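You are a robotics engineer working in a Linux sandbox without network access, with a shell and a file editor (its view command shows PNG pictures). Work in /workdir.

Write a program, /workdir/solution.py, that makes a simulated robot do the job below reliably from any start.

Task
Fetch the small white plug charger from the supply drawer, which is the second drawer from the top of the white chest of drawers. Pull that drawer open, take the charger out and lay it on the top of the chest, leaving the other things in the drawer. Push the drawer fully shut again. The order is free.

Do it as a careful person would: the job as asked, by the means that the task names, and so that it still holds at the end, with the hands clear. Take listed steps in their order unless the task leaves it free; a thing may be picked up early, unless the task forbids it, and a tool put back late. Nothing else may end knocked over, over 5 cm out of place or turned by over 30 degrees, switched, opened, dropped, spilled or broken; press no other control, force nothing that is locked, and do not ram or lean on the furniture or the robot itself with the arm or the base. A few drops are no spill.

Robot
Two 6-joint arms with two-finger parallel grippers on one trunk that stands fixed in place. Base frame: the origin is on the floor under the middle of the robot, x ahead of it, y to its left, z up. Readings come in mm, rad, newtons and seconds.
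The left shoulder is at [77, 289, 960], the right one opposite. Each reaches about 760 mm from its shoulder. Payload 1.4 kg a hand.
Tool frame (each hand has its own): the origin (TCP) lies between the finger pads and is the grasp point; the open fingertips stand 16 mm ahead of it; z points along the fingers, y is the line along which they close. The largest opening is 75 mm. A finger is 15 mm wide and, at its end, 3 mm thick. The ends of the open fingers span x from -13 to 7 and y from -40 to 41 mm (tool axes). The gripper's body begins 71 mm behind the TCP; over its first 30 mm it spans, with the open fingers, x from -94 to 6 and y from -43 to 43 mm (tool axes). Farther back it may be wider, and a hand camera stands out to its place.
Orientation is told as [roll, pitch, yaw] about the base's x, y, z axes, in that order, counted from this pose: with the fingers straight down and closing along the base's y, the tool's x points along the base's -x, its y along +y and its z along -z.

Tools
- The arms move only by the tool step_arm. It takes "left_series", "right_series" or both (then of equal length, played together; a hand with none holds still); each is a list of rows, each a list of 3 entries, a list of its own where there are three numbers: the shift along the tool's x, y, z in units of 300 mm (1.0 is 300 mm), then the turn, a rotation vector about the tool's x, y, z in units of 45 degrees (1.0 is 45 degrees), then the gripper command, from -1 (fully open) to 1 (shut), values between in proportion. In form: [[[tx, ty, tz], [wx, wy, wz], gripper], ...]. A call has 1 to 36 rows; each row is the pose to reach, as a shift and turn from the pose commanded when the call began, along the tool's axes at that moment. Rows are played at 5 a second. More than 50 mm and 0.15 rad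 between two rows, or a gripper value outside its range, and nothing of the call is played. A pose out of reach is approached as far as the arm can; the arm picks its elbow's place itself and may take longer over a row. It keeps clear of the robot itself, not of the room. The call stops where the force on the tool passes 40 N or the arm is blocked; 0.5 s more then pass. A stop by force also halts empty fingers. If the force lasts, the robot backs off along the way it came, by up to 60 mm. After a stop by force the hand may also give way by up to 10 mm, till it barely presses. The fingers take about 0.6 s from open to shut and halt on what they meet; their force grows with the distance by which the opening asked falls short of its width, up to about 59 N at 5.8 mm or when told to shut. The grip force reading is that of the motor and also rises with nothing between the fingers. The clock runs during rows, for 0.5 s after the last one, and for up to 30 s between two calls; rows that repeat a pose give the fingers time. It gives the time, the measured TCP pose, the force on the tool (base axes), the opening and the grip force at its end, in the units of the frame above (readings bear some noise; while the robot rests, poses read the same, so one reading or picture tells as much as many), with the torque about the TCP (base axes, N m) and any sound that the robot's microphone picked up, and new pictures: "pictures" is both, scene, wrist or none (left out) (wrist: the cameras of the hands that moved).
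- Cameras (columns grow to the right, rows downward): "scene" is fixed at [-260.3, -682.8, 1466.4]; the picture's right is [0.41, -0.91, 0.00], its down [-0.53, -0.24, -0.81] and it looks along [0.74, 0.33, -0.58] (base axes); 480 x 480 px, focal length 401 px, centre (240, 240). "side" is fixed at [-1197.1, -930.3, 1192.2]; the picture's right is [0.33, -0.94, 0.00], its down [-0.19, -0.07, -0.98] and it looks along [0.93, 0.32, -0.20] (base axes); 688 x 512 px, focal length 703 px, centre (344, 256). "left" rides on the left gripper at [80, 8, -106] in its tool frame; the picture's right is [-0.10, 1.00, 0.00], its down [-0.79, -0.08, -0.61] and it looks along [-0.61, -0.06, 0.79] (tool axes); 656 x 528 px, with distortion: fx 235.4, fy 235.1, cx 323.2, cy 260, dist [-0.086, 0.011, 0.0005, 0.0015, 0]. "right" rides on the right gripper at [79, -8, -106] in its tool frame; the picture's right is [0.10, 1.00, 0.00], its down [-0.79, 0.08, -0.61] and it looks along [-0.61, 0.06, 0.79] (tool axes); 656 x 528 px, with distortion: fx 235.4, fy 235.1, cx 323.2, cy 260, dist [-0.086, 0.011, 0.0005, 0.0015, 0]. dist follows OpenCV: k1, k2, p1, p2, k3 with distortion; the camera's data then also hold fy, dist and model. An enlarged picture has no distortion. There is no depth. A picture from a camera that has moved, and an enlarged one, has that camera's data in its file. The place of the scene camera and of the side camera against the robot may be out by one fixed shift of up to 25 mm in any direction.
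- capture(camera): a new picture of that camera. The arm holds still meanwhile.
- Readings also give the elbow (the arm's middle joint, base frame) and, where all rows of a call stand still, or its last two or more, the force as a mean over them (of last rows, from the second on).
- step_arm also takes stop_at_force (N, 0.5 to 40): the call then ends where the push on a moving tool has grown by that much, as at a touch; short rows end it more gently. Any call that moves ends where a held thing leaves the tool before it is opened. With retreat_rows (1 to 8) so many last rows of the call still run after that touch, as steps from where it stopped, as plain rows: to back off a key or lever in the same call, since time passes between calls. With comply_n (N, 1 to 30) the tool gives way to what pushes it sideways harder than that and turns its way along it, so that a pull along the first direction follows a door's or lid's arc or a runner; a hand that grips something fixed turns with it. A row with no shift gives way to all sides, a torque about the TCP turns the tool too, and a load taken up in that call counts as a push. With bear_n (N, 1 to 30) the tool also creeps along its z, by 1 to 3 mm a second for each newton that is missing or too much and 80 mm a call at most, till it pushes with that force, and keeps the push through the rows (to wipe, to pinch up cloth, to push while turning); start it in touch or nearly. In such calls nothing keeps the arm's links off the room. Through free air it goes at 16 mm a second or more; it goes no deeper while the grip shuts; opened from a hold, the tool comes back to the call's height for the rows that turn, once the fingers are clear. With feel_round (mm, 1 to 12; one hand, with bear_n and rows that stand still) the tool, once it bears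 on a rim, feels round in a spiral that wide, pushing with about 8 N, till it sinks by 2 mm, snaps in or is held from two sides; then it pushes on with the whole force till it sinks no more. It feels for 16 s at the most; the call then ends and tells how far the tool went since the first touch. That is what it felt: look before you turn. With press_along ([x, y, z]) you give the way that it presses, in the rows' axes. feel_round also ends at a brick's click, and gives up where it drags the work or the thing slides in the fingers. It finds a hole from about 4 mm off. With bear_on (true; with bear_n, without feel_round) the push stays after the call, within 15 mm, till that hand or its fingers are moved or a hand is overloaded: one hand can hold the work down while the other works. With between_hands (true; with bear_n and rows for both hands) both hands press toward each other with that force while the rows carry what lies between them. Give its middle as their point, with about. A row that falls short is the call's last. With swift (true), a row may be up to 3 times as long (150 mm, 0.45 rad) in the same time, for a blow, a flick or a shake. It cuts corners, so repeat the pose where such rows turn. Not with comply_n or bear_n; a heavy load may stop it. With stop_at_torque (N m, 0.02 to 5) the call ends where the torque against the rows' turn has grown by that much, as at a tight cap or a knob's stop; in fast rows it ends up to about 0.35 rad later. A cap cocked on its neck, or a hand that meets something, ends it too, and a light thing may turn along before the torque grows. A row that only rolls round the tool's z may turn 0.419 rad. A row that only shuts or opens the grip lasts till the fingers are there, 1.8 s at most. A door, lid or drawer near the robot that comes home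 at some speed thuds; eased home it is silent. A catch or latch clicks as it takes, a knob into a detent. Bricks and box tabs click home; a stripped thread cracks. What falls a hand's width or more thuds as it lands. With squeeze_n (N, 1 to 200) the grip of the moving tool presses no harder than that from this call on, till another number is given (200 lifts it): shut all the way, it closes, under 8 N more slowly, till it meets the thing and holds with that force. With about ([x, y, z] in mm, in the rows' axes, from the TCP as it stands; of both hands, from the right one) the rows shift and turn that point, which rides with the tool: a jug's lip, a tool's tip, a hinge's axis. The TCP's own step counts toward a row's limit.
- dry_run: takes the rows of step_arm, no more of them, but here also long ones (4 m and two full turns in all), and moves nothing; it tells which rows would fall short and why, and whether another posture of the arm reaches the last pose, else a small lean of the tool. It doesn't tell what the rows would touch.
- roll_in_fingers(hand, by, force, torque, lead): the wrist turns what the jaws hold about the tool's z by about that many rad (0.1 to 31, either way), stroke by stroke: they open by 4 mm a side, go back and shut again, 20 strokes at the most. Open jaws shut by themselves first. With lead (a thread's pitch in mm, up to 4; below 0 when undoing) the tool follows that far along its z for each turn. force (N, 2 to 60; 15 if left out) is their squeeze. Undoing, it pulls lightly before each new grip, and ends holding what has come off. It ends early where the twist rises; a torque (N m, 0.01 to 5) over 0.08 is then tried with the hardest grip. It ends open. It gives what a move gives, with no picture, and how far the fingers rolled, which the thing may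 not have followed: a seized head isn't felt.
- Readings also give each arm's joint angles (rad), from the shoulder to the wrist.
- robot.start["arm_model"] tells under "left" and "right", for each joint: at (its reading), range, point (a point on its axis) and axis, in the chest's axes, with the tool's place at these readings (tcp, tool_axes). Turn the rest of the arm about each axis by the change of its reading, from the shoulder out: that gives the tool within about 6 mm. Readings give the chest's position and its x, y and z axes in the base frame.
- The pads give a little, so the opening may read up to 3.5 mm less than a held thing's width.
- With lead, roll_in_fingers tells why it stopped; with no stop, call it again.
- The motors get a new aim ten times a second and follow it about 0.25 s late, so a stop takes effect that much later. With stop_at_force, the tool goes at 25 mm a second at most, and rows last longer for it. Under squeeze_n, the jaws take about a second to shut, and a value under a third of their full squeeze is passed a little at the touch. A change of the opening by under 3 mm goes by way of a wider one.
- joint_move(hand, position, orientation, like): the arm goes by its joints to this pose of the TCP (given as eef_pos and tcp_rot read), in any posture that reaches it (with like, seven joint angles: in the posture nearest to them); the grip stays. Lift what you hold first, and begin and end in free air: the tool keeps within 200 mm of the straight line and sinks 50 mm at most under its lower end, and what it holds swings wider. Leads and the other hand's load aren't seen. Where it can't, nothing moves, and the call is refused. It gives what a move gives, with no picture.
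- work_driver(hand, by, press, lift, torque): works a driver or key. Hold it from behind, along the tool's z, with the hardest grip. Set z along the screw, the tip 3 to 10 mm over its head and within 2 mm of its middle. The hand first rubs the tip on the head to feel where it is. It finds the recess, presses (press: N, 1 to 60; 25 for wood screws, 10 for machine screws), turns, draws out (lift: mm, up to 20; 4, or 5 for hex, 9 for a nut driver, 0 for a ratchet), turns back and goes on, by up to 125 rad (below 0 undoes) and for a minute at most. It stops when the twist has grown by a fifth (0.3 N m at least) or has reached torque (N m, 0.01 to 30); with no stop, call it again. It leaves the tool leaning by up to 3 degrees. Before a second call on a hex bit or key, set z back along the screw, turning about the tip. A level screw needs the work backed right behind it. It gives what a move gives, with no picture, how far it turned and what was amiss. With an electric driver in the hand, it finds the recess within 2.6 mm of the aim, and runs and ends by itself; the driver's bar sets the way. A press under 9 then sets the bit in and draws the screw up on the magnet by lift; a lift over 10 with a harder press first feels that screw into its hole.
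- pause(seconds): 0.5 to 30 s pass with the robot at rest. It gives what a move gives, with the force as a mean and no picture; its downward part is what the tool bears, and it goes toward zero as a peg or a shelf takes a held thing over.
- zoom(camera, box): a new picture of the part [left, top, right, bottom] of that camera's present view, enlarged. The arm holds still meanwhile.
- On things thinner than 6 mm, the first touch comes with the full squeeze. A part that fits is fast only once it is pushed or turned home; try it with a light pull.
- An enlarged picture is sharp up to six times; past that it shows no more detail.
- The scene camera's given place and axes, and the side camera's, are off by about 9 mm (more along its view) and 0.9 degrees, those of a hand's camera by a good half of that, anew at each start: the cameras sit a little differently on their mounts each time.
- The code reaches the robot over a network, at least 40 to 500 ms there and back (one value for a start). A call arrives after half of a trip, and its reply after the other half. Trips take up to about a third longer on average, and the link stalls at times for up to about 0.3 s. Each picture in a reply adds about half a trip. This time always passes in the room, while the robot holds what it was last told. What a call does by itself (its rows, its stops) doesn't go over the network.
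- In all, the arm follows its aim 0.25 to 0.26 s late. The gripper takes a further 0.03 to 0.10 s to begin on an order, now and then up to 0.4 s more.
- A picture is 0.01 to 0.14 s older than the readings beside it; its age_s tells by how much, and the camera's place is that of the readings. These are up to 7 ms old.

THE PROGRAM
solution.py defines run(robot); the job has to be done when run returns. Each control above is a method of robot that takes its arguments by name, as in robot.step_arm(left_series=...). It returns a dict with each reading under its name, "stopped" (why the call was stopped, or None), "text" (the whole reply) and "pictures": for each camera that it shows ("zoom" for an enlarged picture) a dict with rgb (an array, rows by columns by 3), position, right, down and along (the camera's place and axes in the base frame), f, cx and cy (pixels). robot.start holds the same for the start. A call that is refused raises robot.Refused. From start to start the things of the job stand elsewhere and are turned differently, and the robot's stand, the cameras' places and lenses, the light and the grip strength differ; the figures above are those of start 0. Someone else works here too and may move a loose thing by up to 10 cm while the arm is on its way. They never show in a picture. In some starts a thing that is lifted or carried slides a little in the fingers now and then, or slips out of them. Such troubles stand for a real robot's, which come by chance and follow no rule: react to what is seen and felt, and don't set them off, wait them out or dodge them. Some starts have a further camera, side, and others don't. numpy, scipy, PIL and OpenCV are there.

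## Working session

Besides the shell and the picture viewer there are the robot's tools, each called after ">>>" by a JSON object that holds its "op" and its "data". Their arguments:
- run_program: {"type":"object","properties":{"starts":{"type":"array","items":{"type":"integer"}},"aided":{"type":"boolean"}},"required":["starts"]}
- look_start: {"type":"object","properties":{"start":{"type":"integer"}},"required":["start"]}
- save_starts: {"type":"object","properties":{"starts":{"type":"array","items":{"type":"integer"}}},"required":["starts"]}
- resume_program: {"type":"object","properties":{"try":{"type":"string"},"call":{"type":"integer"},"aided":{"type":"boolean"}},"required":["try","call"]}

Start 0 reads:
time_s: 0.0
left_eef_pos: [319.2, 101.1, 981.0]
left_tcp_rot: [-0.005, -0.009, -0.003]
left_wrist_force: [-0.6, 0.7, -0.3]
left_ft_torque: [0.03, -0.07, -0.02]
left_finger_gap: 75.3
left_grip_force: 0.1
left_joint angles: [0.579, 0.34, 0.0, 1.421, 1.37, 1.571, 0.578]
left_elbow: [149.4, 241.8, 1211.3]
right_eef_pos: [295.5, -155.5, 979.9]
right_tcp_rot: [0.003, 0.002, -0.002]
right_wrist_force: [0.8, -0.6, -1.0]
right_ft_torque: [0.02, -0.01, 0.0]
right_finger_gap: 75.1
right_grip_force: 0.0
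right_joint angles: [0.475, 0.161, 0.0, 1.651, 1.33, 1.567, 0.476]
right_elbow: [115.1, -271.3, 1220.7]
chest position: [-0.2, 0.1, 960.0]
chest axes: [[1.0, -0.0002, 0.0], [0.0002, 1.0, 0.0], [0.0, 0.0, 1.0]]
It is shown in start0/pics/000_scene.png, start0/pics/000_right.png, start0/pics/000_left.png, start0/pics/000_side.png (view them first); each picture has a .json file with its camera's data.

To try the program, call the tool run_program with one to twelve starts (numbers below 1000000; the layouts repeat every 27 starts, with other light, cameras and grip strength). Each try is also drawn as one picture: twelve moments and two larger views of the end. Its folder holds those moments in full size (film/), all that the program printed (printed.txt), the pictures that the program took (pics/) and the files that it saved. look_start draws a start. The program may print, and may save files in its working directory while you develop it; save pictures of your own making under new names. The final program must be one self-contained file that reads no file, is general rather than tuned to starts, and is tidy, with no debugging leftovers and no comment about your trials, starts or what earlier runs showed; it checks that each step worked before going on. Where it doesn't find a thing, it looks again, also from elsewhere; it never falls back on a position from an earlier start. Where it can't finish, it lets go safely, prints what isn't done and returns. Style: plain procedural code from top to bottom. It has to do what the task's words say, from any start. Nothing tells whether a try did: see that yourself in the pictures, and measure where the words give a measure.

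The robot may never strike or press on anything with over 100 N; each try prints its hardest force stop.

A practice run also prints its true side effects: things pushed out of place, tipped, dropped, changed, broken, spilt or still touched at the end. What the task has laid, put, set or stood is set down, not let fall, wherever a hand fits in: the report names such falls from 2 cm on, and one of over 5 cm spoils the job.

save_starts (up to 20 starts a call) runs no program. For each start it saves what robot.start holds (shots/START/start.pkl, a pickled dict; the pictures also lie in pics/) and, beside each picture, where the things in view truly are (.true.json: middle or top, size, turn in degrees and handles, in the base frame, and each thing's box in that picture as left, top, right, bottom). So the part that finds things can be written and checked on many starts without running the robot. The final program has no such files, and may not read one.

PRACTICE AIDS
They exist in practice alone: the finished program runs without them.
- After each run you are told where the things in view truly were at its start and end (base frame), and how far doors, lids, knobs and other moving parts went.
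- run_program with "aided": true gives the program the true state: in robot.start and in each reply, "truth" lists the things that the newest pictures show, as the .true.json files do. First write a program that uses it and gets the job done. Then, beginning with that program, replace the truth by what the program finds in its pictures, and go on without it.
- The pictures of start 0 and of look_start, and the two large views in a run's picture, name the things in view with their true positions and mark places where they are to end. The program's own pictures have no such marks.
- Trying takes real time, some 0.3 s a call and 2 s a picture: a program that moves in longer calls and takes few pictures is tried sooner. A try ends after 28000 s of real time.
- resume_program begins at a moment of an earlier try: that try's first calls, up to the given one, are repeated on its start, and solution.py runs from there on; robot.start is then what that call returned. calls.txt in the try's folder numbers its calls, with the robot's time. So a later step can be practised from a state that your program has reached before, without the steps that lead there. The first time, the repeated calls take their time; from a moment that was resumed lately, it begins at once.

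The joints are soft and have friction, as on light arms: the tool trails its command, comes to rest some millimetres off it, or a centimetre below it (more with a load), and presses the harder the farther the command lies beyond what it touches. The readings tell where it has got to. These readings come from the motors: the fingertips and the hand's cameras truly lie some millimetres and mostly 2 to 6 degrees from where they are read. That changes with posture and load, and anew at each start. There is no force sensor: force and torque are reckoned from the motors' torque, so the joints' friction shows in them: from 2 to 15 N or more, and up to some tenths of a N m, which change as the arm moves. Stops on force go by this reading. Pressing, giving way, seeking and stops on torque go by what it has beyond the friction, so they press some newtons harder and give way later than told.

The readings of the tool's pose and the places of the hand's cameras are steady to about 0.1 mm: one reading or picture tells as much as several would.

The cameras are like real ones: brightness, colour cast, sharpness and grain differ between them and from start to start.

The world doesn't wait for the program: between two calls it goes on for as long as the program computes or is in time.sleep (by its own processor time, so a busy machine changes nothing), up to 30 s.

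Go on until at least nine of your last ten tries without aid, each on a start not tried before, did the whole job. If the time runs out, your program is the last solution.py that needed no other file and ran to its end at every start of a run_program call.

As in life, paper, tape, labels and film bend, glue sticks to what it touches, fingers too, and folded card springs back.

```bash
cd /workdir; ls -laR . | head -50; cat start0/pics/*.json; nproc; python3 --version; pip list 2>/dev/null | head -50
```

```text
.:
total 16
drwxr-xr-x  4 agent agent 4096 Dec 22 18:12 .
drwxr-xr-x 22 root  root  4096 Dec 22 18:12 ..
drwxr-xr-x  2 agent agent 4096 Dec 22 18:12 pics
drwxr-xr-x  3 agent agent 4096 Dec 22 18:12 start0

./pics:
total 8
drwxr-xr-x 2 agent agent 4096 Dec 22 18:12 .
drwxr-xr-x 4 agent agent 4096 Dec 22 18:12 ..

./start0:
total 12
drwxr-xr-x 3 agent agent 4096 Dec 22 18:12 .
drwxr-xr-x 4 agent agent 4096 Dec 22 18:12 ..
drwxr-xr-x 2 agent agent 4096 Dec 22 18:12 pics

./start0/pics:
total 1464
drwxr-xr-x 2 agent agent   4096 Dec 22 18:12 .
drwxr-xr-x 3 agent agent   4096 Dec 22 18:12 ..
-rw-r--r-- 1 agent agent    274 Jan  1  1970 000_left.json
-rw-r--r-- 1 agent agent 402687 Jan  1  1970 000_left.png
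-rw-r--r-- 1 agent agent    273 Jan  1  1970 000_right.json
-rw-r--r-- 1 agent agent 383303 Jan  1  1970 000_right.png
-rw-r--r-- 1 agent agent    197 Jan  1  1970 000_scene.json
-rw-r--r-- 1 agent agent 284452 Jan  1  1970 000_scene.png
-rw-r--r-- 1 agent agent    198 Jan  1  1970 000_side.json
-rw-r--r-- 1 agent agent 395279 Jan  1  1970 000_side.png
{"position": [237.6, 108.9, 1085.5], "right": [0.1013, 0.9948, -0.0048], "down": [0.7814, -0.0766, 0.6194], "along": [0.6159, -0.0664, -0.7851], "f": 235.4, "cx": 323.2, "cy": 260.0, "fy": 235.1, "dist": [-0.086, 0.011, 0.0005, 0.0015, 0], "model": "radial", "age_s": 0.029}{"position": [215.2, -163.6, 1085.2], "right": [-0.0947, 0.9955, 0.0041], "down": [0.7885, 0.0725, 0.6107], "along": [0.6076, 0.0611, -0.7918], "f": 235.4, "cx": 323.2, "cy": 260.0, "fy": 235.1, "dist": [-0.086, 0.011, 0.0005, 0.0015, 0], "model": "radial", "age_s": 0.046}{"position": [-260.3, -682.8, 1466.4], "right": [0.4102, -0.912, 0.0], "down": [-0.5315, -0.2391, -0.8126], "along": [0.7411, 0.3333, -0.5828], "f": 401.3, "cx": 240.0, "cy": 240.0, "age_s": 0.093}{"position": [-1197.1, -930.3, 1192.2], "right": [0.3291, -0.9443, 0.0], "down": [-0.1897, -0.0661, -0.9796], "along": [0.925, 0.3224, -0.2009], "f": 703.4, "cx": 344.0, "cy": 256.0, "age_s": 0.084}2
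Python 3.13.15
```

View /workdir/start0/pics/000_scene.png

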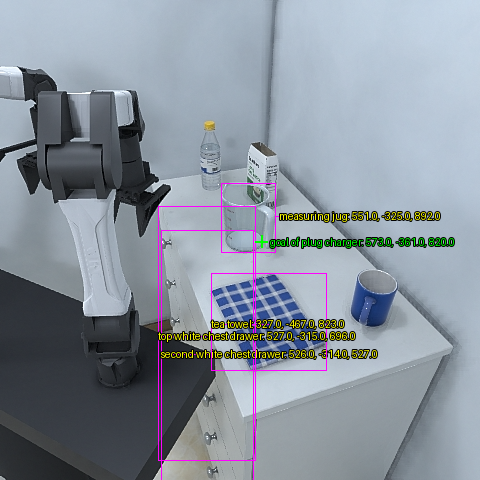

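View /workdir/start0/pics/000_right.png

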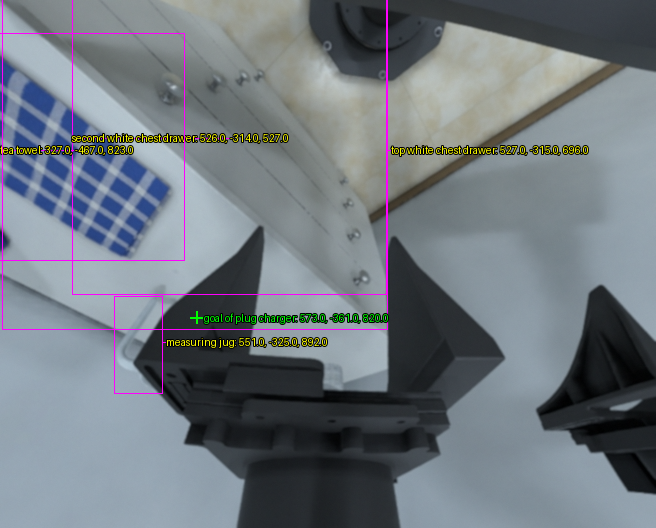

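View /workdir/start0/pics/000_left.png

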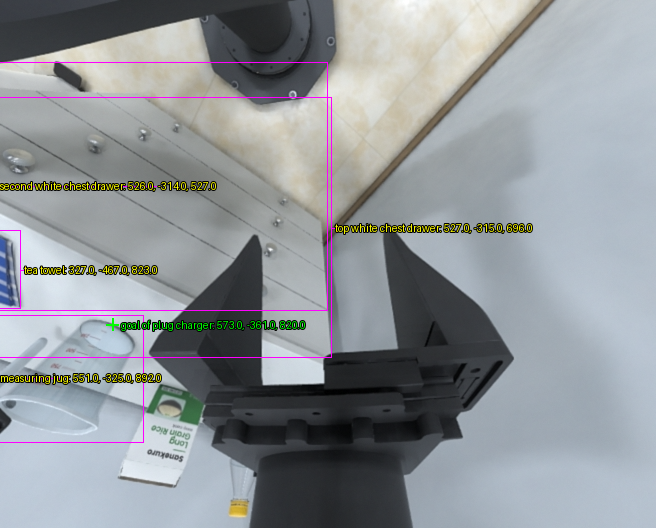

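View /workdir/start0/pics/000_side.png

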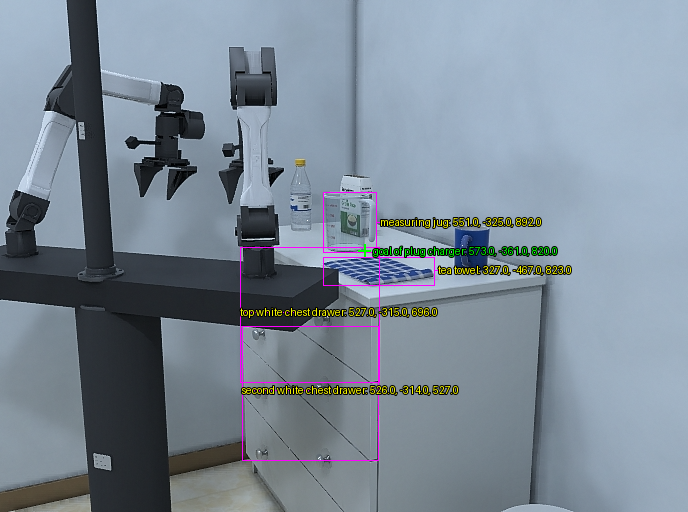

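>>> {"op": "save_starts", "data": {"starts": [0,1,2,3,4,5,6,7,8,9,10,11,12,13,14,15,16,17,18,19]}}

```text
shots/0: start.pkl, pics/000_scene.true.json, pics/000_right.true.json, pics/000_left.true.json, pics/000_side.true.json
shots/1: start.pkl, pics/000_scene.true.json, pics/000_right.true.json, pics/000_left.true.json, pics/000_side.true.json
shots/2: start.pkl, pics/000_scene.true.json, pics/000_right.true.json, pics/000_left.true.json, pics/000_side.true.json
shots/3: start.pkl, pics/000_scene.true.json, pics/000_right.true.json, pics/000_left.true.json, pics/000_side.true.json
shots/4: start.pkl, pics/000_scene.true.json, pics/000_right.true.json, pics/000_left.true.json, pics/000_side.true.json
shots/5: start.pkl, pics/000_scene.true.json, pics/000_right.true.json, pics/000_left.true.json, pics/000_side.true.json
shots/6: start.pkl, pics/000_scene.true.json, pics/000_right.true.json, pics/000_left.true.json, pics/000_side.true.json
shots/7: start.pkl, pics/000_scene.true.json, pics/000_right.true.json, pics/000_left.true.json, pics/000_side.true.json
shots/8: start.pkl, pics/000_scene.true.json, pics/000_right.true.json, pics/000_left.true.json, pics/000_side.true.json
shots/9: start.pkl, pics/000_scene.true.json, pics/000_right.true.json, pics/000_left.true.json, pics/000_side.true.json
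shots/10: start.pkl, pics/000_scene.true.json, pics/000_right.true.json, pics/000_left.true.json, pics/000_side.true.json
shots/11: start.pkl, pics/000_scene.true.json, pics/000_right.true.json, pics/000_left.true.json, pics/000_side.true.json
shots/12: start.pkl, pics/000_scene.true.json, pics/000_right.true.json, pics/000_left.true.json, pics/000_side.true.json
shots/13: start.pkl, pics/000_scene.true.json, pics/000_right.true.json, pics/000_left.true.json, pics/000_side.true.json
shots/14: start.pkl, pics/000_scene.true.json, pics/000_right.true.json, pics/000_left.true.json, pics/000_side.true.json
shots/15: start.pkl, pics/000_scene.true.json, pics/000_right.true.json, pics/000_left.true.json, pics/000_side.true.json
shots/16: start.pkl, pics/000_scene.true.json, pics/000_right.true.json, pics/000_left.true.json, pics/000_side.true.json
shots/17: start.pkl, pics/000_scene.true.json, pics/000_right.true.json, pics/000_left.true.json, pics/000_side.true.json
shots/18: start.pkl, pics/000_scene.true.json, pics/000_right.true.json, pics/000_left.true.json, pics/000_side.true.json
shots/19: start.pkl, pics/000_scene.true.json, pics/000_right.true.json, pics/000_left.true.json
```

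```bash
cd /workdir; ls; ls shots/* | head -40; python3 -c "
import numpy, scipy, cv2, PIL; print(numpy.__version__, scipy.__version__, cv2.__version__, PIL.__version__)"; python3 -c "import matplotlib; print(matplotlib.__version__)"; free -g
```

```text
pics
shots
start0
shots/0:
pics
start.pkl

shots/1:
pics
start.pkl

shots/10:
pics
start.pkl

shots/11:
pics
start.pkl

shots/12:
pics
start.pkl

shots/13:
pics
start.pkl

shots/14:
pics
start.pkl

shots/15:
pics
start.pkl

shots/16:
pics
start.pkl

shots/17:
pics
start.pkl

2.3.5 1.16.1 4.12.0 12.3.0
               total        used        free      shared  buff/cache   available
Mem:               3           0           3           0           0           3
Swap:              0           0           0Traceback (most recent call last):
  File "<string>", line 1, in <module>
    import matplotlib; print(matplotlib.__version__)
    ^^^^^^^^^^^^^^^^^
ModuleNotFoundError: No module named 'matplotlib'
```

>>> {"op": "save_starts", "data": {"starts": [20,21,22,23,24,25,26,27,28,29,30,31,32,33,34,35,36,37,38,39]}}

```text
shots/20: start.pkl, pics/000_scene.true.json, pics/000_right.true.json, pics/000_left.true.json, pics/000_side.true.json
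shots/21: start.pkl, pics/000_scene.true.json, pics/000_right.true.json, pics/000_left.true.json, pics/000_side.true.json
shots/22: start.pkl, pics/000_scene.true.json, pics/000_right.true.json, pics/000_left.true.json, pics/000_side.true.json
shots/23: start.pkl, pics/000_scene.true.json, pics/000_right.true.json, pics/000_left.true.json, pics/000_side.true.json
shots/24: start.pkl, pics/000_scene.true.json, pics/000_right.true.json, pics/000_left.true.json, pics/000_side.true.json
shots/25: start.pkl, pics/000_scene.true.json, pics/000_right.true.json, pics/000_left.true.json, pics/000_side.true.json
shots/26: start.pkl, pics/000_scene.true.json, pics/000_right.true.json, pics/000_left.true.json, pics/000_side.true.json
shots/27: start.pkl, pics/000_scene.true.json, pics/000_right.true.json, pics/000_left.true.json, pics/000_side.true.json
shots/28: start.pkl, pics/000_scene.true.json, pics/000_right.true.json, pics/000_left.true.json, pics/000_side.true.json
shots/29: start.pkl, pics/000_scene.true.json, pics/000_right.true.json, pics/000_left.true.json, pics/000_side.true.json
shots/30: start.pkl, pics/000_scene.true.json, pics/000_right.true.json, pics/000_left.true.json, pics/000_side.true.json
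shots/31: start.pkl, pics/000_scene.true.json, pics/000_right.true.json, pics/000_left.true.json, pics/000_side.true.json
shots/32: start.pkl, pics/000_scene.true.json, pics/000_right.true.json, pics/000_left.true.json, pics/000_side.true.json
shots/33: start.pkl, pics/000_scene.true.json, pics/000_right.true.json, pics/000_left.true.json, pics/000_side.true.json
shots/34: start.pkl, pics/000_scene.true.json, pics/000_right.true.json, pics/000_left.true.json, pics/000_side.true.json
shots/35: start.pkl, pics/000_scene.true.json, pics/000_right.true.json, pics/000_left.true.json, pics/000_side.true.json
shots/36: start.pkl, pics/000_scene.true.json, pics/000_right.true.json, pics/000_left.true.json, pics/000_side.true.json
shots/37: start.pkl, pics/000_scene.true.json, pics/000_right.true.json, pics/000_left.true.json, pics/000_side.true.json
shots/38: start.pkl, pics/000_scene.true.json, pics/000_right.true.json, pics/000_left.true.json, pics/000_side.true.json
shots/39: start.pkl, pics/000_scene.true.json, pics/000_right.true.json, pics/000_left.true.json, pics/000_side.true.json
```

```bash
cd /workdir; cat shots/0/pics/000_scene.true.json; echo; cat shots/0/pics/000_left.true.json; echo; python3 -c "
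import pickle
d=pickle.load(open('shots/0/start.pkl','rb'))
for k,v in d.items():
    if k=='pictures':
        for c,p in v.items(): print(c,{a:(b if a!='rgb' else b.shape) for a,b in p.items()})
    else: print(k,':',v)
"
```

```text
{"time_s": 0.0, "things": [{"name": "second white chest drawer", "centre": [526.0, -314.0, 527.0], "handles": [[566.0, -33.0, 547.0], [245.0, -354.0, 547.0]], "moves": "slides", "axis": [-0.71, 0.71, 0.0], "now": 0.0, "shut_open": [0.0, 343.0], "box": [161, 230, 253, 480]}, {"name": "white chest top", "top": [573.0, -361.0, 820.0], "size": [888.0, 438.0], "yaw": -135.0}, {"name": "measuring jug", "centre": [551.0, -325.0, 892.0], "size": [173.0, 120.0, 145.0], "yaw": -115.0, "tilt": 0, "foot_top_z": [820.0, 965.0], "handles": [[517.0, -398.0, 900.0]], "box": [221, 183, 275, 252]}, {"name": "tea towel", "centre": [327.0, -467.0, 823.0], "corners": [[345.0, -328.0, 821.0], [185.0, -496.0, 821.0], [304.0, -605.0, 821.0], [465.0, -437.0, 821.0]], "top_z": 836.0, "own_corners": [[465.0, -437.0, 821.0], [461.0, -431.0, 823.0], [456.0, -438.0, 824.0], [457.0, -442.0, 825.0]], "lies_open": 0.27, "box": [211, 273, 326, 370]}, {"name": "top white chest drawer", "centre": [527.0, -315.0, 696.0], "handles": [[566.0, -33.0, 715.0], [245.0, -354.0, 715.0]], "moves": "slides", "axis": [-0.71, 0.71, 0.0], "now": 0.0, "shut_open": [0.0, 343.0], "box": [158, 206, 255, 460]}]}
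{"time_s": 0.0, "things": [{"name": "second white chest drawer", "centre": [526.0, -314.0, 527.0], "handles": [[566.0, -33.0, 547.0], [245.0, -354.0, 547.0]], "moves": "slides", "axis": [-0.71, 0.71, 0.0], "now": 0.0, "shut_open": [0.0, 343.0], "box": [-14, 62, 327, 310]}, {"name": "white chest top", "top": [573.0, -361.0, 820.0], "size": [888.0, 438.0], "yaw": -135.0}, {"name": "measuring jug", "centre": [551.0, -325.0, 892.0], "size": [173.0, 120.0, 145.0], "yaw": -115.0, "tilt": 0, "foot_top_z": [820.0, 965.0], "handles": [[517.0, -398.0, 900.0]], "box": [-14, 315, 143, 442]}, {"name": "tea towel", "centre": [327.0, -467.0, 823.0], "corners": [[345.0, -328.0, 821.0], [185.0, -496.0, 821.0], [304.0, -605.0, 821.0], [465.0, -437.0, 821.0]], "top_z": 836.0, "own_corners": [[465.0, -437.0, 821.0], [461.0, -431.0, 823.0], [456.0, -438.0, 824.0], [457.0, -442.0, 825.0]], "lies_open": 0.27, "box": [-14, 230, 20, 308]}, {"name": "top white chest drawer", "centre": [527.0, -315.0, 696.0], "handles": [[566.0, -33.0, 715.0], [245.0, -354.0, 715.0]], "moves": "slides", "axis": [-0.71, 0.71, 0.0], "now": 0.0, "shut_open": [0.0, 343.0], "box": [-13, 97, 331, 357]}]}
stopped : None
text : time_s: 0.0
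left_eef_pos: [319.2, 101.1, 981.0]
left_tcp_rot: [-0.005, -0.009, -0.003]
left_wrist_force: [-0.6, 0.7, -0.3]
left_ft_torque: [0.03, -0.07, -0.02]
left_finger_gap: 75.3
left_grip_force: 0.1
left_joint angles: [0.579, 0.34, 0.0, 1.421, 1.37, 1.571, 0.578]
left_elbow: [149.4, 241.8, 1211.3]
right_eef_pos: [295.5, -155.5, 979.9]
right_tcp_rot: [0.003, 0.002, -0.002]
right_wrist_force: [0.8, -0.6, -1.0]
right_ft_torque: [0.02, -0.01, 0.0]
right_finger_gap: 75.1
right_grip_force: 0.0
right_joint angles: [0.475, 0.161, 0.0, 1.651, 1.33, 1.567, 0.476]
right_elbow: [115.1, -271.3, 1220.7]
chest position: [-0.2, 0.1, 960.0]
chest axes: [[1.0, -0.0002, 0.0], [0.0002, 1.0, 0.0], [0.0, 0.0, 1.0]]
time_s : 0.0
left_eef_pos : [319.2, 101.1, 981.0]
left_tcp_rot : [-0.005, -0.009, -0.003]
left_wrist_force : [-0.6, 0.7, -0.3]
left_ft_torque : [0.03, -0.07, -0.02]
left_finger_gap : 75.3
left_grip_force : 0.1
left_joint angles : [0.579, 0.34, 0.0, 1.421, 1.37, 1.571, 0.578]
left_elbow : [149.4, 241.8, 1211.3]
right_eef_pos : [295.5, -155.5, 979.9]
right_tcp_rot : [0.003, 0.002, -0.002]
right_wrist_force : [0.8, -0.6, -1.0]
right_ft_torque : [0.02, -0.01, 0.0]
right_finger_gap : 75.1
right_grip_force : 0.0
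right_joint angles : [0.475, 0.161, 0.0, 1.651, 1.33, 1.567, 0.476]
right_elbow : [115.1, -271.3, 1220.7]
chest position : [-0.2, 0.1, 960.0]
chest axes : [[1.0, -0.0002, 0.0], [0.0002, 1.0, 0.0], [0.0, 0.0, 1.0]]
scene {'position': array([-260.3, -682.8, 1466.4]), 'right': array([ 0.4102, -0.912 ,  0.    ]), 'down': array([-0.5315, -0.2391, -0.8126]), 'along': array([ 0.7411,  0.3333, -0.5828]), 'f': 401.3, 'cx': 240.0, 'cy': 240.0, 'age_s': 0.093, 'rgb': (480, 480, 3)}
right {'position': array([ 215.2, -163.6, 1085.2]), 'right': array([-0.0947,  0.9955,  0.0041]), 'down': array([0.7885, 0.0725, 0.6107]), 'along': array([ 0.6076,  0.0611, -0.7918]), 'f': 235.4, 'cx': 323.2, 'cy': 260.0, 'fy': 235.1, 'dist': array([-0.086 ,  0.011 ,  0.0005,  0.0015,  0.    ]), 'model': 'radial', 'age_s': 0.046, 'rgb': (528, 656, 3)}
left {'position': array([ 237.6,  108.9, 1085.5]), 'right': array([ 0.1013,  0.9948, -0.0048]), 'down': array([ 0.7814, -0.0766,  0.6194]), 'along': array([ 0.6159, -0.0664, -0.7851]), 'f': 235.4, 'cx': 323.2, 'cy': 260.0, 'fy': 235.1, 'dist': array([-0.086 ,  0.011 ,  0.0005,  0.0015,  0.    ]), 'model': 'radial', 'age_s': 0.029, 'rgb': (528, 656, 3)}
side {'position': array([-1197.1,  -930.3,  1192.2]), 'right': array([ 0.3291, -0.9443,  0.    ]), 'down': array([-0.1897, -0.0661, -0.9796]), 'along': array([ 0.925 ,  0.3224, -0.2009]), 'f': 703.4, 'cx': 344.0, 'cy': 256.0, 'age_s': 0.084, 'rgb': (512, 688, 3)}
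arm_model : {'left': {'at': [0.58015, 0.33999, 0.0, 1.4207, 1.37061, 1.57045, 0.57753], 'range': [[-2.58309, 3.01942], [-1.53589, 2.05949], [0.0, 0.0], [0.03491, 3.05433], [-1.53589, 1.53589], [0.03491, 3.10669], [-2.05949, 2.05949]], 'point': [[60.0, 300.0, -40.9], [76.7, 289.0, 0.0], [76.7, 289.0, 0.0], [150.4, 240.7, 248.9], [361.1, 102.6, 261.5], [394.7, 80.6, 187.9], [362.0, 102.1, 152.2]], 'axis': [[0.0, 0.0, -1.0], [0.5482, 0.8364, 0.0], [0.0, 0.0, 0.0], [0.5482, 0.8364, 0.0], [0.5482, 0.8364, 0.0], [0.8363, -0.5481, 0.0101], [-0.0083, 0.0058, 0.9999]], 'slides': [False, False, False, False, False, False, False], 'tcp': [319.1, 101.4, 20.9], 'tool_axes': [[-1.0, 0.0027, -0.0083], [0.0027, 1.0, -0.0058], [0.0083, -0.0058, -0.9999]]}, 'right': {'at': [0.4749, 0.16074, 0.0, 1.65178, 1.32924, 1.56643, 0.47665], 'range': [[-2.58309, 3.01942], [-1.53589, 2.05949], [0.0, 0.0], [0.03491, 3.05433], [-1.53589, 1.53589], [0.03491, 3.10669], [-2.05949, 2.05949]], 'point': [[60.0, -300.0, -40.9], [77.8, -290.8, 0.0], [77.8, -290.8, 0.0], [115.4, -271.5, 260.6], [339.7, -156.2, 260.2], [374.8, -138.1, 186.2], [339.6, -156.1, 150.9]], 'axis': [[0.0, 0.0, 1.0], [-0.4573, 0.8893, 0.0], [0.0, 0.0, 0.0], [-0.4573, 0.8893, 0.0], [-0.4573, 0.8893, 0.0], [-0.8893, -0.4573, 0.0003], [-0.0022, 0.0037, -1.0]], 'slides': [False, False, False, False, False, False, False], 'tcp': [295.3, -155.5, 20.0], 'tool_axes': [[-1.0, 0.0017, 0.0023], [0.0017, 1.0, 0.0037], [-0.0022, 0.0037, -1.0]]}}
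```

```bash
cd /workdir; cat > summ.py <<'E'
import pickle,json,glob,numpy as np
for s in range(40):
    d=pickle.load(open(f'shots/{s}/start.pkl','rb'))
    th={}
    for f in glob.glob(f'shots/{s}/pics/*.true.json'):
        for t in json.load(open(f))['things']: th[t['name']]=t
    dr=th.get('second white chest drawer',{}); top=th.get('white chest top',{})
    print(s, list(d['pictures']), 'L',d['left_eef_pos'],'R',d['right_eef_pos'],d['chest position'])
    print('    ',dr.get('handles'),dr.get('axis'),dr.get('now'),dr.get('shut_open'),top.get('top'),top.get('size'),top.get('yaw'), [k for k in th if 'chest' not in k], d['pictures']['scene']['position'])
E
python3 summ.py
cat > mont.py <<'E'
import pickle,cv2,numpy as np,sys
def mont(ims,n,w):
    ims=[cv2.resize(i,(w,int(i.shape[0]*w/i.shape[1])),interpolation=cv2.INTER_AREA) for i in ims]
    h=max(i.shape[0] for i in ims)
    ims=[np.pad(i,((0,h-i.shape[0]),(0,0),(0,0))) for i in ims]
    while len(ims)%n: ims.append(np.zeros_like(ims[0]))
    return np.vstack([np.hstack(ims[i:i+n]) for i in range(0,len(ims),n)])
if __name__=='__main__':
  for cam in ['scene','left','right']:
    ims=[]
    for s in range(27):
        d=pickle.load(open(f'shots/{s}/start.pkl','rb'))
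        im=d['pictures'][cam]['rgb'][:,:,::-1].copy()
        cv2.putText(im,str(s),(10,40),0,1.3,(0,0,255),3)
        ims.append(im)
    cv2.imwrite(f'm_{cam}.png',mont(ims,6,330))
E
python3 mont.py
```

```text
0 ['scene', 'right', 'left', 'side'] L [319.2, 101.1, 981.0] R [295.5, -155.5, 979.9] [-0.2, 0.1, 960.0]
     [[566.0, -33.0, 547.0], [245.0, -354.0, 547.0]] [-0.71, 0.71, 0.0] 0.0 [0.0, 343.0] [573.0, -361.0, 820.0] [888.0, 438.0] -135.0 ['measuring jug', 'tea towel'] [-260.3 -682.8 1466.4]
1 ['scene', 'right', 'left', 'side'] L [269.1, 49.6, 980.7] R [305.8, -248.2, 980.5] [-0.0, 0.1, 960.0]
     [[566.0, -104.0, 547.0], [245.0, -425.0, 547.0]] [-0.71, 0.71, 0.0] 0.0 [0.0, 343.0] [573.0, -432.0, 820.0] [888.0, 438.0] -135.0 ['measuring jug', 'tea towel'] [-611.8 -898.2 2165.3]
2 ['scene', 'right', 'left', 'side'] L [272.1, 29.3, 981.5] R [298.0, -255.6, 1033.4] [0.2, 0.1, 960.0]
     [[602.0, -69.0, 547.0], [281.0, -390.0, 547.0]] [-0.71, 0.71, 0.0] 0.0 [0.0, 343.0] [609.0, -397.0, 820.0] [888.0, 438.0] -135.0 ['tea towel', 'measuring jug'] [-187.8 -758.2 1477.1]
3 ['scene', 'right', 'left', 'side'] L [264.2, 63.3, 980.7] R [297.9, -147.8, 980.4] [-0.1, -0.0, 960.1]
     [[566.0, -33.0, 547.0], [245.0, -354.0, 547.0]] [-0.71, 0.71, 0.0] 0.0 [0.0, 343.0] [573.0, -361.0, 820.0] [888.0, 438.0] -135.0 ['measuring jug', 'tea towel'] [ -78.8 -767.1 1549.8]
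4 ['scene', 'right', 'left', 'side'] L [262.5, 70.1, 980.4] R [341.2, -200.3, 980.7] [0.0, -0.1, 960.0]
     [[602.0, -69.0, 547.0], [281.0, -390.0, 547.0]] [-0.71, 0.71, 0.0] 0.0 [0.0, 343.0] None None None ['measuring jug', 'tea towel'] [ -12.   709.8 1754. ]
5 ['scene', 'right', 'left', 'side'] L [269.1, 53.3, 980.9] R [340.7, -200.8, 980.6] [-0.1, -0.0, 960.1]
     [[566.0, -33.0, 547.0], [245.0, -354.0, 547.0]] [-0.71, 0.71, 0.0] 0.0 [0.0, 343.0] [573.0, -361.0, 820.0] [888.0, 438.0] -135.0 ['measuring jug', 'tea towel'] [-191.3 -550.  1604.6]
6 ['scene', 'right', 'left', 'side'] L [268.4, 53.7, 980.8] R [316.0, -235.8, 980.5] [-0.0, -0.0, 959.9]
     [[566.0, -33.0, 547.0], [245.0, -354.0, 547.0]] [-0.71, 0.71, 0.0] 0.0 [0.0, 343.0] [573.0, -361.0, 820.0] [888.0, 438.0] -135.0 ['measuring jug', 'tea towel'] [-241.6 -607.2 1579.8]
7 ['scene', 'right', 'left', 'side'] L [265.7, 58.1, 981.4] R [323.7, -225.0, 980.4] [0.0, 0.2, 960.1]
     [[566.0, -33.0, 547.0], [245.0, -354.0, 547.0]] [-0.71, 0.71, 0.0] 0.0 [0.0, 343.0] [573.0, -361.0, 820.0] [888.0, 438.0] -135.0 ['measuring jug', 'tea towel'] [ -27.  -686.2 1638.5]
8 ['scene', 'right', 'left', 'side'] L [267.5, 58.3, 980.8] R [277.8, -182.1, 1024.2] [0.1, 0.2, 960.2]
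     [[602.0, -69.0, 547.0], [281.0, -390.0, 547.0]] [-0.71, 0.71, 0.0] 0.0 [0.0, 343.0] [609.0, -397.0, 820.0] [888.0, 438.0] -135.0 ['measuring jug', 'tea towel'] [-1314.6 -1224.7  1930.8]
9 ['scene', 'right', 'left', 'side'] L [257.5, 93.6, 1005.6] R [290.7, -163.6, 980.4] [-0.2, -0.2, 960.0]
     [[566.0, -33.0, 547.0], [245.0, -354.0, 547.0]] [-0.71, 0.71, 0.0] 0.0 [0.0, 343.0] [573.0, -361.0, 820.0] [888.0, 438.0] -135.0 ['measuring jug', 'tea towel'] [ 495.8  203.  2155.8]
10 ['scene', 'right', 'left', 'side'] L [311.6, 116.5, 981.2] R [308.5, -129.6, 980.8] [-0.0, -0.0, 960.0]
     [[602.0, 2.0, 547.0], [281.0, -319.0, 547.0]] [-0.71, 0.71, 0.0] 0.0 [0.0, 343.0] [609.0, -326.0, 820.0] [888.0, 438.0] -135.0 ['measuring jug', 'tea towel'] [-282.5 -942.4 1719.4]
11 ['scene', 'right', 'left', 'side'] L [315.0, 99.6, 979.8] R [316.1, -233.9, 980.2] [-0.0, 0.1, 959.8]
     [[566.0, -33.0, 547.0], [245.0, -354.0, 547.0]] [-0.71, 0.71, 0.0] 0.0 [0.0, 343.0] [573.0, -361.0, 820.0] [888.0, 438.0] -135.0 ['measuring jug', 'tea towel'] [ -11.4  679.3 1893.9]
12 ['scene', 'right', 'left', 'side'] L [266.9, 60.3, 980.7] R [279.1, -183.0, 1013.5] [0.0, 0.0, 960.1]
     [[566.0, -33.0, 547.0], [245.0, -354.0, 547.0]] [-0.71, 0.71, 0.0] 0.0 [0.0, 343.0] [573.0, -361.0, 820.0] [888.0, 438.0] -135.0 ['measuring jug', 'tea towel'] [-197.7 -854.7 1367.3]
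13 ['scene', 'right', 'left', 'side'] L [271.5, -17.8, 982.4] R [264.5, -292.6, 1033.7] [0.0, 0.3, 960.1]
     [[496.0, -245.0, 547.0], [175.0, -566.0, 547.0]] [-0.71, 0.71, 0.0] 0.0 [0.0, 343.0] [503.0, -574.0, 820.0] [888.0, 438.0] -135.0 ['measuring jug', 'tea towel'] [-298.3 -988.3 1931. ]
14 ['scene', 'right', 'left', 'side'] L [273.6, 5.5, 981.7] R [291.6, -265.6, 1015.9] [0.1, 0.2, 960.1]
     [[531.0, -69.0, 547.0], [210.0, -390.0, 547.0]] [-0.71, 0.71, 0.0] 0.0 [0.0, 343.0] [538.0, -397.0, 820.0] [888.0, 438.0] -135.0 ['measuring jug', 'tea towel'] [ 452.7  138.7 1801.8]
15 ['scene', 'right', 'left', 'side'] L [270.5, 39.6, 981.2] R [331.6, -211.3, 980.3] [0.1, -0.1, 959.9]
     [[566.0, -104.0, 547.0], [245.0, -425.0, 547.0]] [-0.71, 0.71, 0.0] 0.0 [0.0, 343.0] [573.0, -432.0, 820.0] [888.0, 438.0] -135.0 ['measuring jug', 'tea towel'] [ 441.5  117.3 1798. ]
16 ['scene', 'right', 'left', 'side'] L [270.0, 45.0, 981.0] R [331.1, -303.9, 980.2] [0.1, 0.1, 959.8]
     [[602.0, -69.0, 547.0], [281.0, -390.0, 547.0]] [-0.71, 0.71, 0.0] 0.0 [0.0, 343.0] [609.0, -397.0, 820.0] [888.0, 438.0] -135.0 ['tea towel', 'measuring jug', 'mug'] [ 353.1  414.7 1651.2]
17 ['scene', 'right', 'left', 'side'] L [267.3, 59.4, 980.8] R [299.6, -256.5, 980.1] [0.0, -0.1, 960.1]
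     [[566.0, -33.0, 547.0], [245.0, -354.0, 547.0]] [-0.71, 0.71, 0.0] 0.0 [0.0, 343.0] [573.0, -361.0, 820.0] [888.0, 438.0] -135.0 ['tea towel', 'measuring jug', 'mug'] [-110.7 -625.3 1627.4]
18 ['scene', 'right', 'left', 'side'] L [262.4, 78.2, 980.5] R [291.1, -162.0, 980.2] [-0.1, 0.0, 960.1]
     [[566.0, -33.0, 547.0], [245.0, -354.0, 547.0]] [-0.71, 0.71, 0.0] 0.0 [0.0, 343.0] [573.0, -361.0, 820.0] [888.0, 438.0] -135.0 ['measuring jug', 'tea towel'] [-217.6 -583.2 1567.4]
19 ['scene', 'right', 'left'] L [271.8, 31.2, 981.1] R [332.8, -209.1, 980.0] [-0.0, -0.1, 960.1]
     [[566.0, -33.0, 547.0], [245.0, -354.0, 547.0]] [-0.71, 0.71, 0.0] 0.0 [0.0, 343.0] [573.0, -361.0, 820.0] [888.0, 438.0] -135.0 ['measuring jug', 'tea towel'] [ 442.5   25.2 1872.6]
20 ['scene', 'right', 'left', 'side'] L [272.4, 27.2, 980.8] R [304.8, -248.9, 1017.7] [-0.1, 0.0, 960.1]
     [[531.0, -69.0, 547.0], [210.0, -390.0, 547.0]] [-0.71, 0.71, 0.0] 0.0 [0.0, 343.0] [538.0, -397.0, 820.0] [888.0, 438.0] -135.0 ['measuring jug', 'tea towel'] [ 461.3   20.  1865.6]
21 ['scene', 'right', 'left', 'side'] L [263.8, 64.9, 980.6] R [325.4, -222.9, 980.5] [-0.2, -0.1, 960.0]
     [[566.0, -33.0, 547.0], [245.0, -354.0, 547.0]] [-0.71, 0.71, 0.0] 0.0 [0.0, 343.0] [573.0, -361.0, 820.0] [888.0, 438.0] -135.0 ['measuring jug', 'tea towel'] [-189.4 -841.2 1395.5]
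22 ['scene', 'right', 'left', 'side'] L [265.8, 65.4, 980.6] R [300.4, -145.2, 1018.5] [0.1, 0.0, 960.0]
     [[566.0, -33.0, 547.0], [245.0, -354.0, 547.0]] [-0.71, 0.71, 0.0] 0.0 [0.0, 343.0] [573.0, -361.0, 820.0] [888.0, 438.0] -135.0 ['measuring jug', 'tea towel'] [  84.1  688.1 1857.5]
23 ['scene', 'right', 'left', 'side'] L [271.8, 0.7, 982.3] R [322.1, -345.1, 980.9] [0.2, -0.2, 960.0]
     [[531.0, -69.0, 547.0], [210.0, -390.0, 547.0]] [-0.71, 0.71, 0.0] 0.0 [0.0, 343.0] [538.0, -397.0, 820.0] [888.0, 438.0] -135.0 ['measuring jug', 'tea towel', 'mug', 'long grain rice box'] [ 388.5  -47.7 1855.7]
24 ['scene', 'right', 'left', 'side'] L [267.0, 54.0, 980.1] R [307.1, -247.2, 980.1] [0.0, 0.1, 959.9]
     [[566.0, -33.0, 547.0], [245.0, -354.0, 547.0]] [-0.71, 0.71, 0.0] 0.0 [0.0, 343.0] [573.0, -361.0, 820.0] [888.0, 438.0] -135.0 ['tea towel', 'measuring jug', 'mug'] [ 486.1  132.7 2175.9]
25 ['scene', 'right', 'left', 'side'] L [262.8, 70.8, 1021.0] R [290.7, -162.7, 980.3] [0.1, -0.0, 959.9]
     [[566.0, -33.0, 547.0], [245.0, -354.0, 547.0]] [-0.71, 0.71, 0.0] 0.0 [0.0, 343.0] [573.0, -361.0, 820.0] [888.0, 438.0] -135.0 ['measuring jug', 'tea towel'] [  60.1  606.2 1408.9]
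26 ['scene', 'right', 'left', 'side'] L [269.4, 48.9, 981.0] R [340.3, -200.5, 980.3] [-0.0, -0.2, 960.0]
     [[566.0, -33.0, 547.0], [245.0, -354.0, 547.0]] [-0.71, 0.71, 0.0] 0.0 [0.0, 343.0] [573.0, -361.0, 820.0] [888.0, 438.0] -135.0 ['measuring jug', 'tea towel'] [ 114.7  620.8 1920.3]
27 ['scene', 'right', 'left', 'side'] L [267.3, 60.7, 981.5] R [320.5, -228.9, 1017.5] [0.1, 0.2, 960.0]
     [[566.0, -33.0, 547.0], [245.0, -354.0, 547.0]] [-0.71, 0.71, 0.0] 0.0 [0.0, 343.0] [573.0, -361.0, 820.0] [888.0, 438.0] -135.0 ['measuring jug', 'tea towel'] [-303.8 -698.  1913.3]
28 ['scene', 'right', 'left', 'side'] L [267.5, 58.0, 1014.3] R [314.3, -237.3, 980.5] [-0.0, -0.1, 959.8]
     [[566.0, -104.0, 547.0], [245.0, -425.0, 547.0]] [-0.71, 0.71, 0.0] 0.0 [0.0, 343.0] [573.0, -432.0, 820.0] [888.0, 438.0] -135.0 ['measuring jug', 'tea towel'] [ -72.1 -668.8 1664.5]
29 ['scene', 'right', 'left', 'side'] L [268.2, 53.2, 981.0] R [313.9, -234.9, 980.3] [-0.0, 0.0, 960.1]
     [[602.0, -69.0, 547.0], [281.0, -390.0, 547.0]] [-0.71, 0.71, 0.0] 0.0 [0.0, 343.0] [609.0, -397.0, 820.0] [888.0, 438.0] -135.0 ['measuring jug', 'tea towel'] [-205.2 -876.6 1340.7]
30 ['scene', 'right', 'left', 'side'] L [268.0, 56.0, 980.6] R [324.0, -223.6, 980.3] [0.1, 0.0, 959.9]
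     [[566.0, -33.0, 547.0], [245.0, -354.0, 547.0]] [-0.71, 0.71, 0.0] 0.0 [0.0, 343.0] [573.0, -361.0, 820.0] [888.0, 438.0] -135.0 ['measuring jug', 'tea towel'] [-344.9 -752.4 1856.9]
31 ['scene', 'right', 'left', 'side'] L [266.2, 64.0, 980.6] R [295.6, -153.3, 1026.7] [0.0, 0.2, 959.9]
     [[602.0, -69.0, 547.0], [281.0, -390.0, 547.0]] [-0.71, 0.71, 0.0] 0.0 [0.0, 343.0] [609.0, -397.0, 820.0] [888.0, 438.0] -135.0 ['measuring jug', 'tea towel'] [-617.  -910.7 2102.8]
32 ['scene', 'right', 'left', 'side'] L [319.8, 100.8, 980.4] R [314.3, -237.3, 1018.4] [-0.0, 0.0, 960.0]
     [[566.0, -33.0, 547.0], [245.0, -354.0, 547.0]] [-0.71, 0.71, 0.0] 0.0 [0.0, 343.0] [573.0, -361.0, 820.0] [888.0, 438.0] -135.0 ['measuring jug', 'tea towel'] [-431.8 -813.3 1752.8]
33 ['scene', 'right', 'left', 'side'] L [272.8, 29.9, 981.2] R [282.9, -176.4, 1015.5] [0.1, -0.1, 960.2]
     [[566.0, -33.0, 547.0], [245.0, -354.0, 547.0]] [-0.71, 0.71, 0.0] 0.0 [0.0, 343.0] [573.0, -361.0, 820.0] [888.0, 438.0] -135.0 ['measuring jug', 'tea towel'] [ 261.8  512.  1646.4]
34 ['scene', 'right', 'left', 'side'] L [267.9, 48.4, 981.4] R [292.2, -159.8, 980.3] [0.1, -0.1, 960.0]
     [[566.0, -33.0, 547.0], [245.0, -354.0, 547.0]] [-0.71, 0.71, 0.0] 0.0 [0.0, 343.0] [573.0, -361.0, 820.0] [888.0, 438.0] -135.0 ['measuring jug', 'tea towel'] [ 539.7   61.8 1826.8]
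35 ['scene', 'right', 'left', 'side'] L [271.6, 33.5, 980.9] R [334.3, -304.4, 980.1] [0.0, 0.3, 960.0]
     [[602.0, -69.0, 547.0], [281.0, -390.0, 547.0]] [-0.71, 0.71, 0.0] 0.0 [0.0, 343.0] [609.0, -397.0, 820.0] [888.0, 438.0] -135.0 ['tea towel', 'measuring jug', 'mug'] [ 103.8  606.9 1376.6]
36 ['scene', 'right', 'left', 'side'] L [262.6, 78.4, 980.4] R [289.2, -165.3, 1021.4] [-0.1, 0.2, 959.9]
     [[566.0, -33.0, 547.0], [245.0, -354.0, 547.0]] [-0.71, 0.71, 0.0] 0.0 [0.0, 343.0] [573.0, -361.0, 820.0] [888.0, 438.0] -135.0 ['measuring jug', 'tea towel'] [ 179.2  569.7 1507.1]
37 ['scene', 'right', 'left', 'side'] L [265.5, 67.0, 981.0] R [299.6, -145.5, 980.6] [0.1, -0.0, 960.1]
     [[602.0, 2.0, 547.0], [281.0, -319.0, 547.0]] [-0.71, 0.71, 0.0] 0.0 [0.0, 343.0] [609.0, -326.0, 820.0] [888.0, 438.0] -135.0 ['tea towel', 'measuring jug'] [ -77.2 -845.  1415.2]
38 ['scene', 'right', 'left', 'side'] L [267.4, 51.4, 979.9] R [279.3, -182.0, 1004.9] [-0.0, 0.1, 960.0]
     [[566.0, -33.0, 547.0], [245.0, -354.0, 547.0]] [-0.71, 0.71, 0.0] 0.0 [0.0, 343.0] [573.0, -361.0, 820.0] [888.0, 438.0] -135.0 ['measuring jug', 'tea towel'] [ -52.   646.2 1903.8]
39 ['scene', 'right', 'left', 'side'] L [267.8, 57.5, 980.9] R [301.7, -150.5, 1019.2] [-0.0, 0.0, 960.0]
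     [[566.0, -33.0, 547.0], [245.0, -354.0, 547.0]] [-0.71, 0.71, 0.0] 0.0 [0.0, 343.0] [573.0, -361.0, 820.0] [888.0, 438.0] -135.0 ['measuring jug', 'tea towel'] [ 118.8  645.6 1902.5]
```

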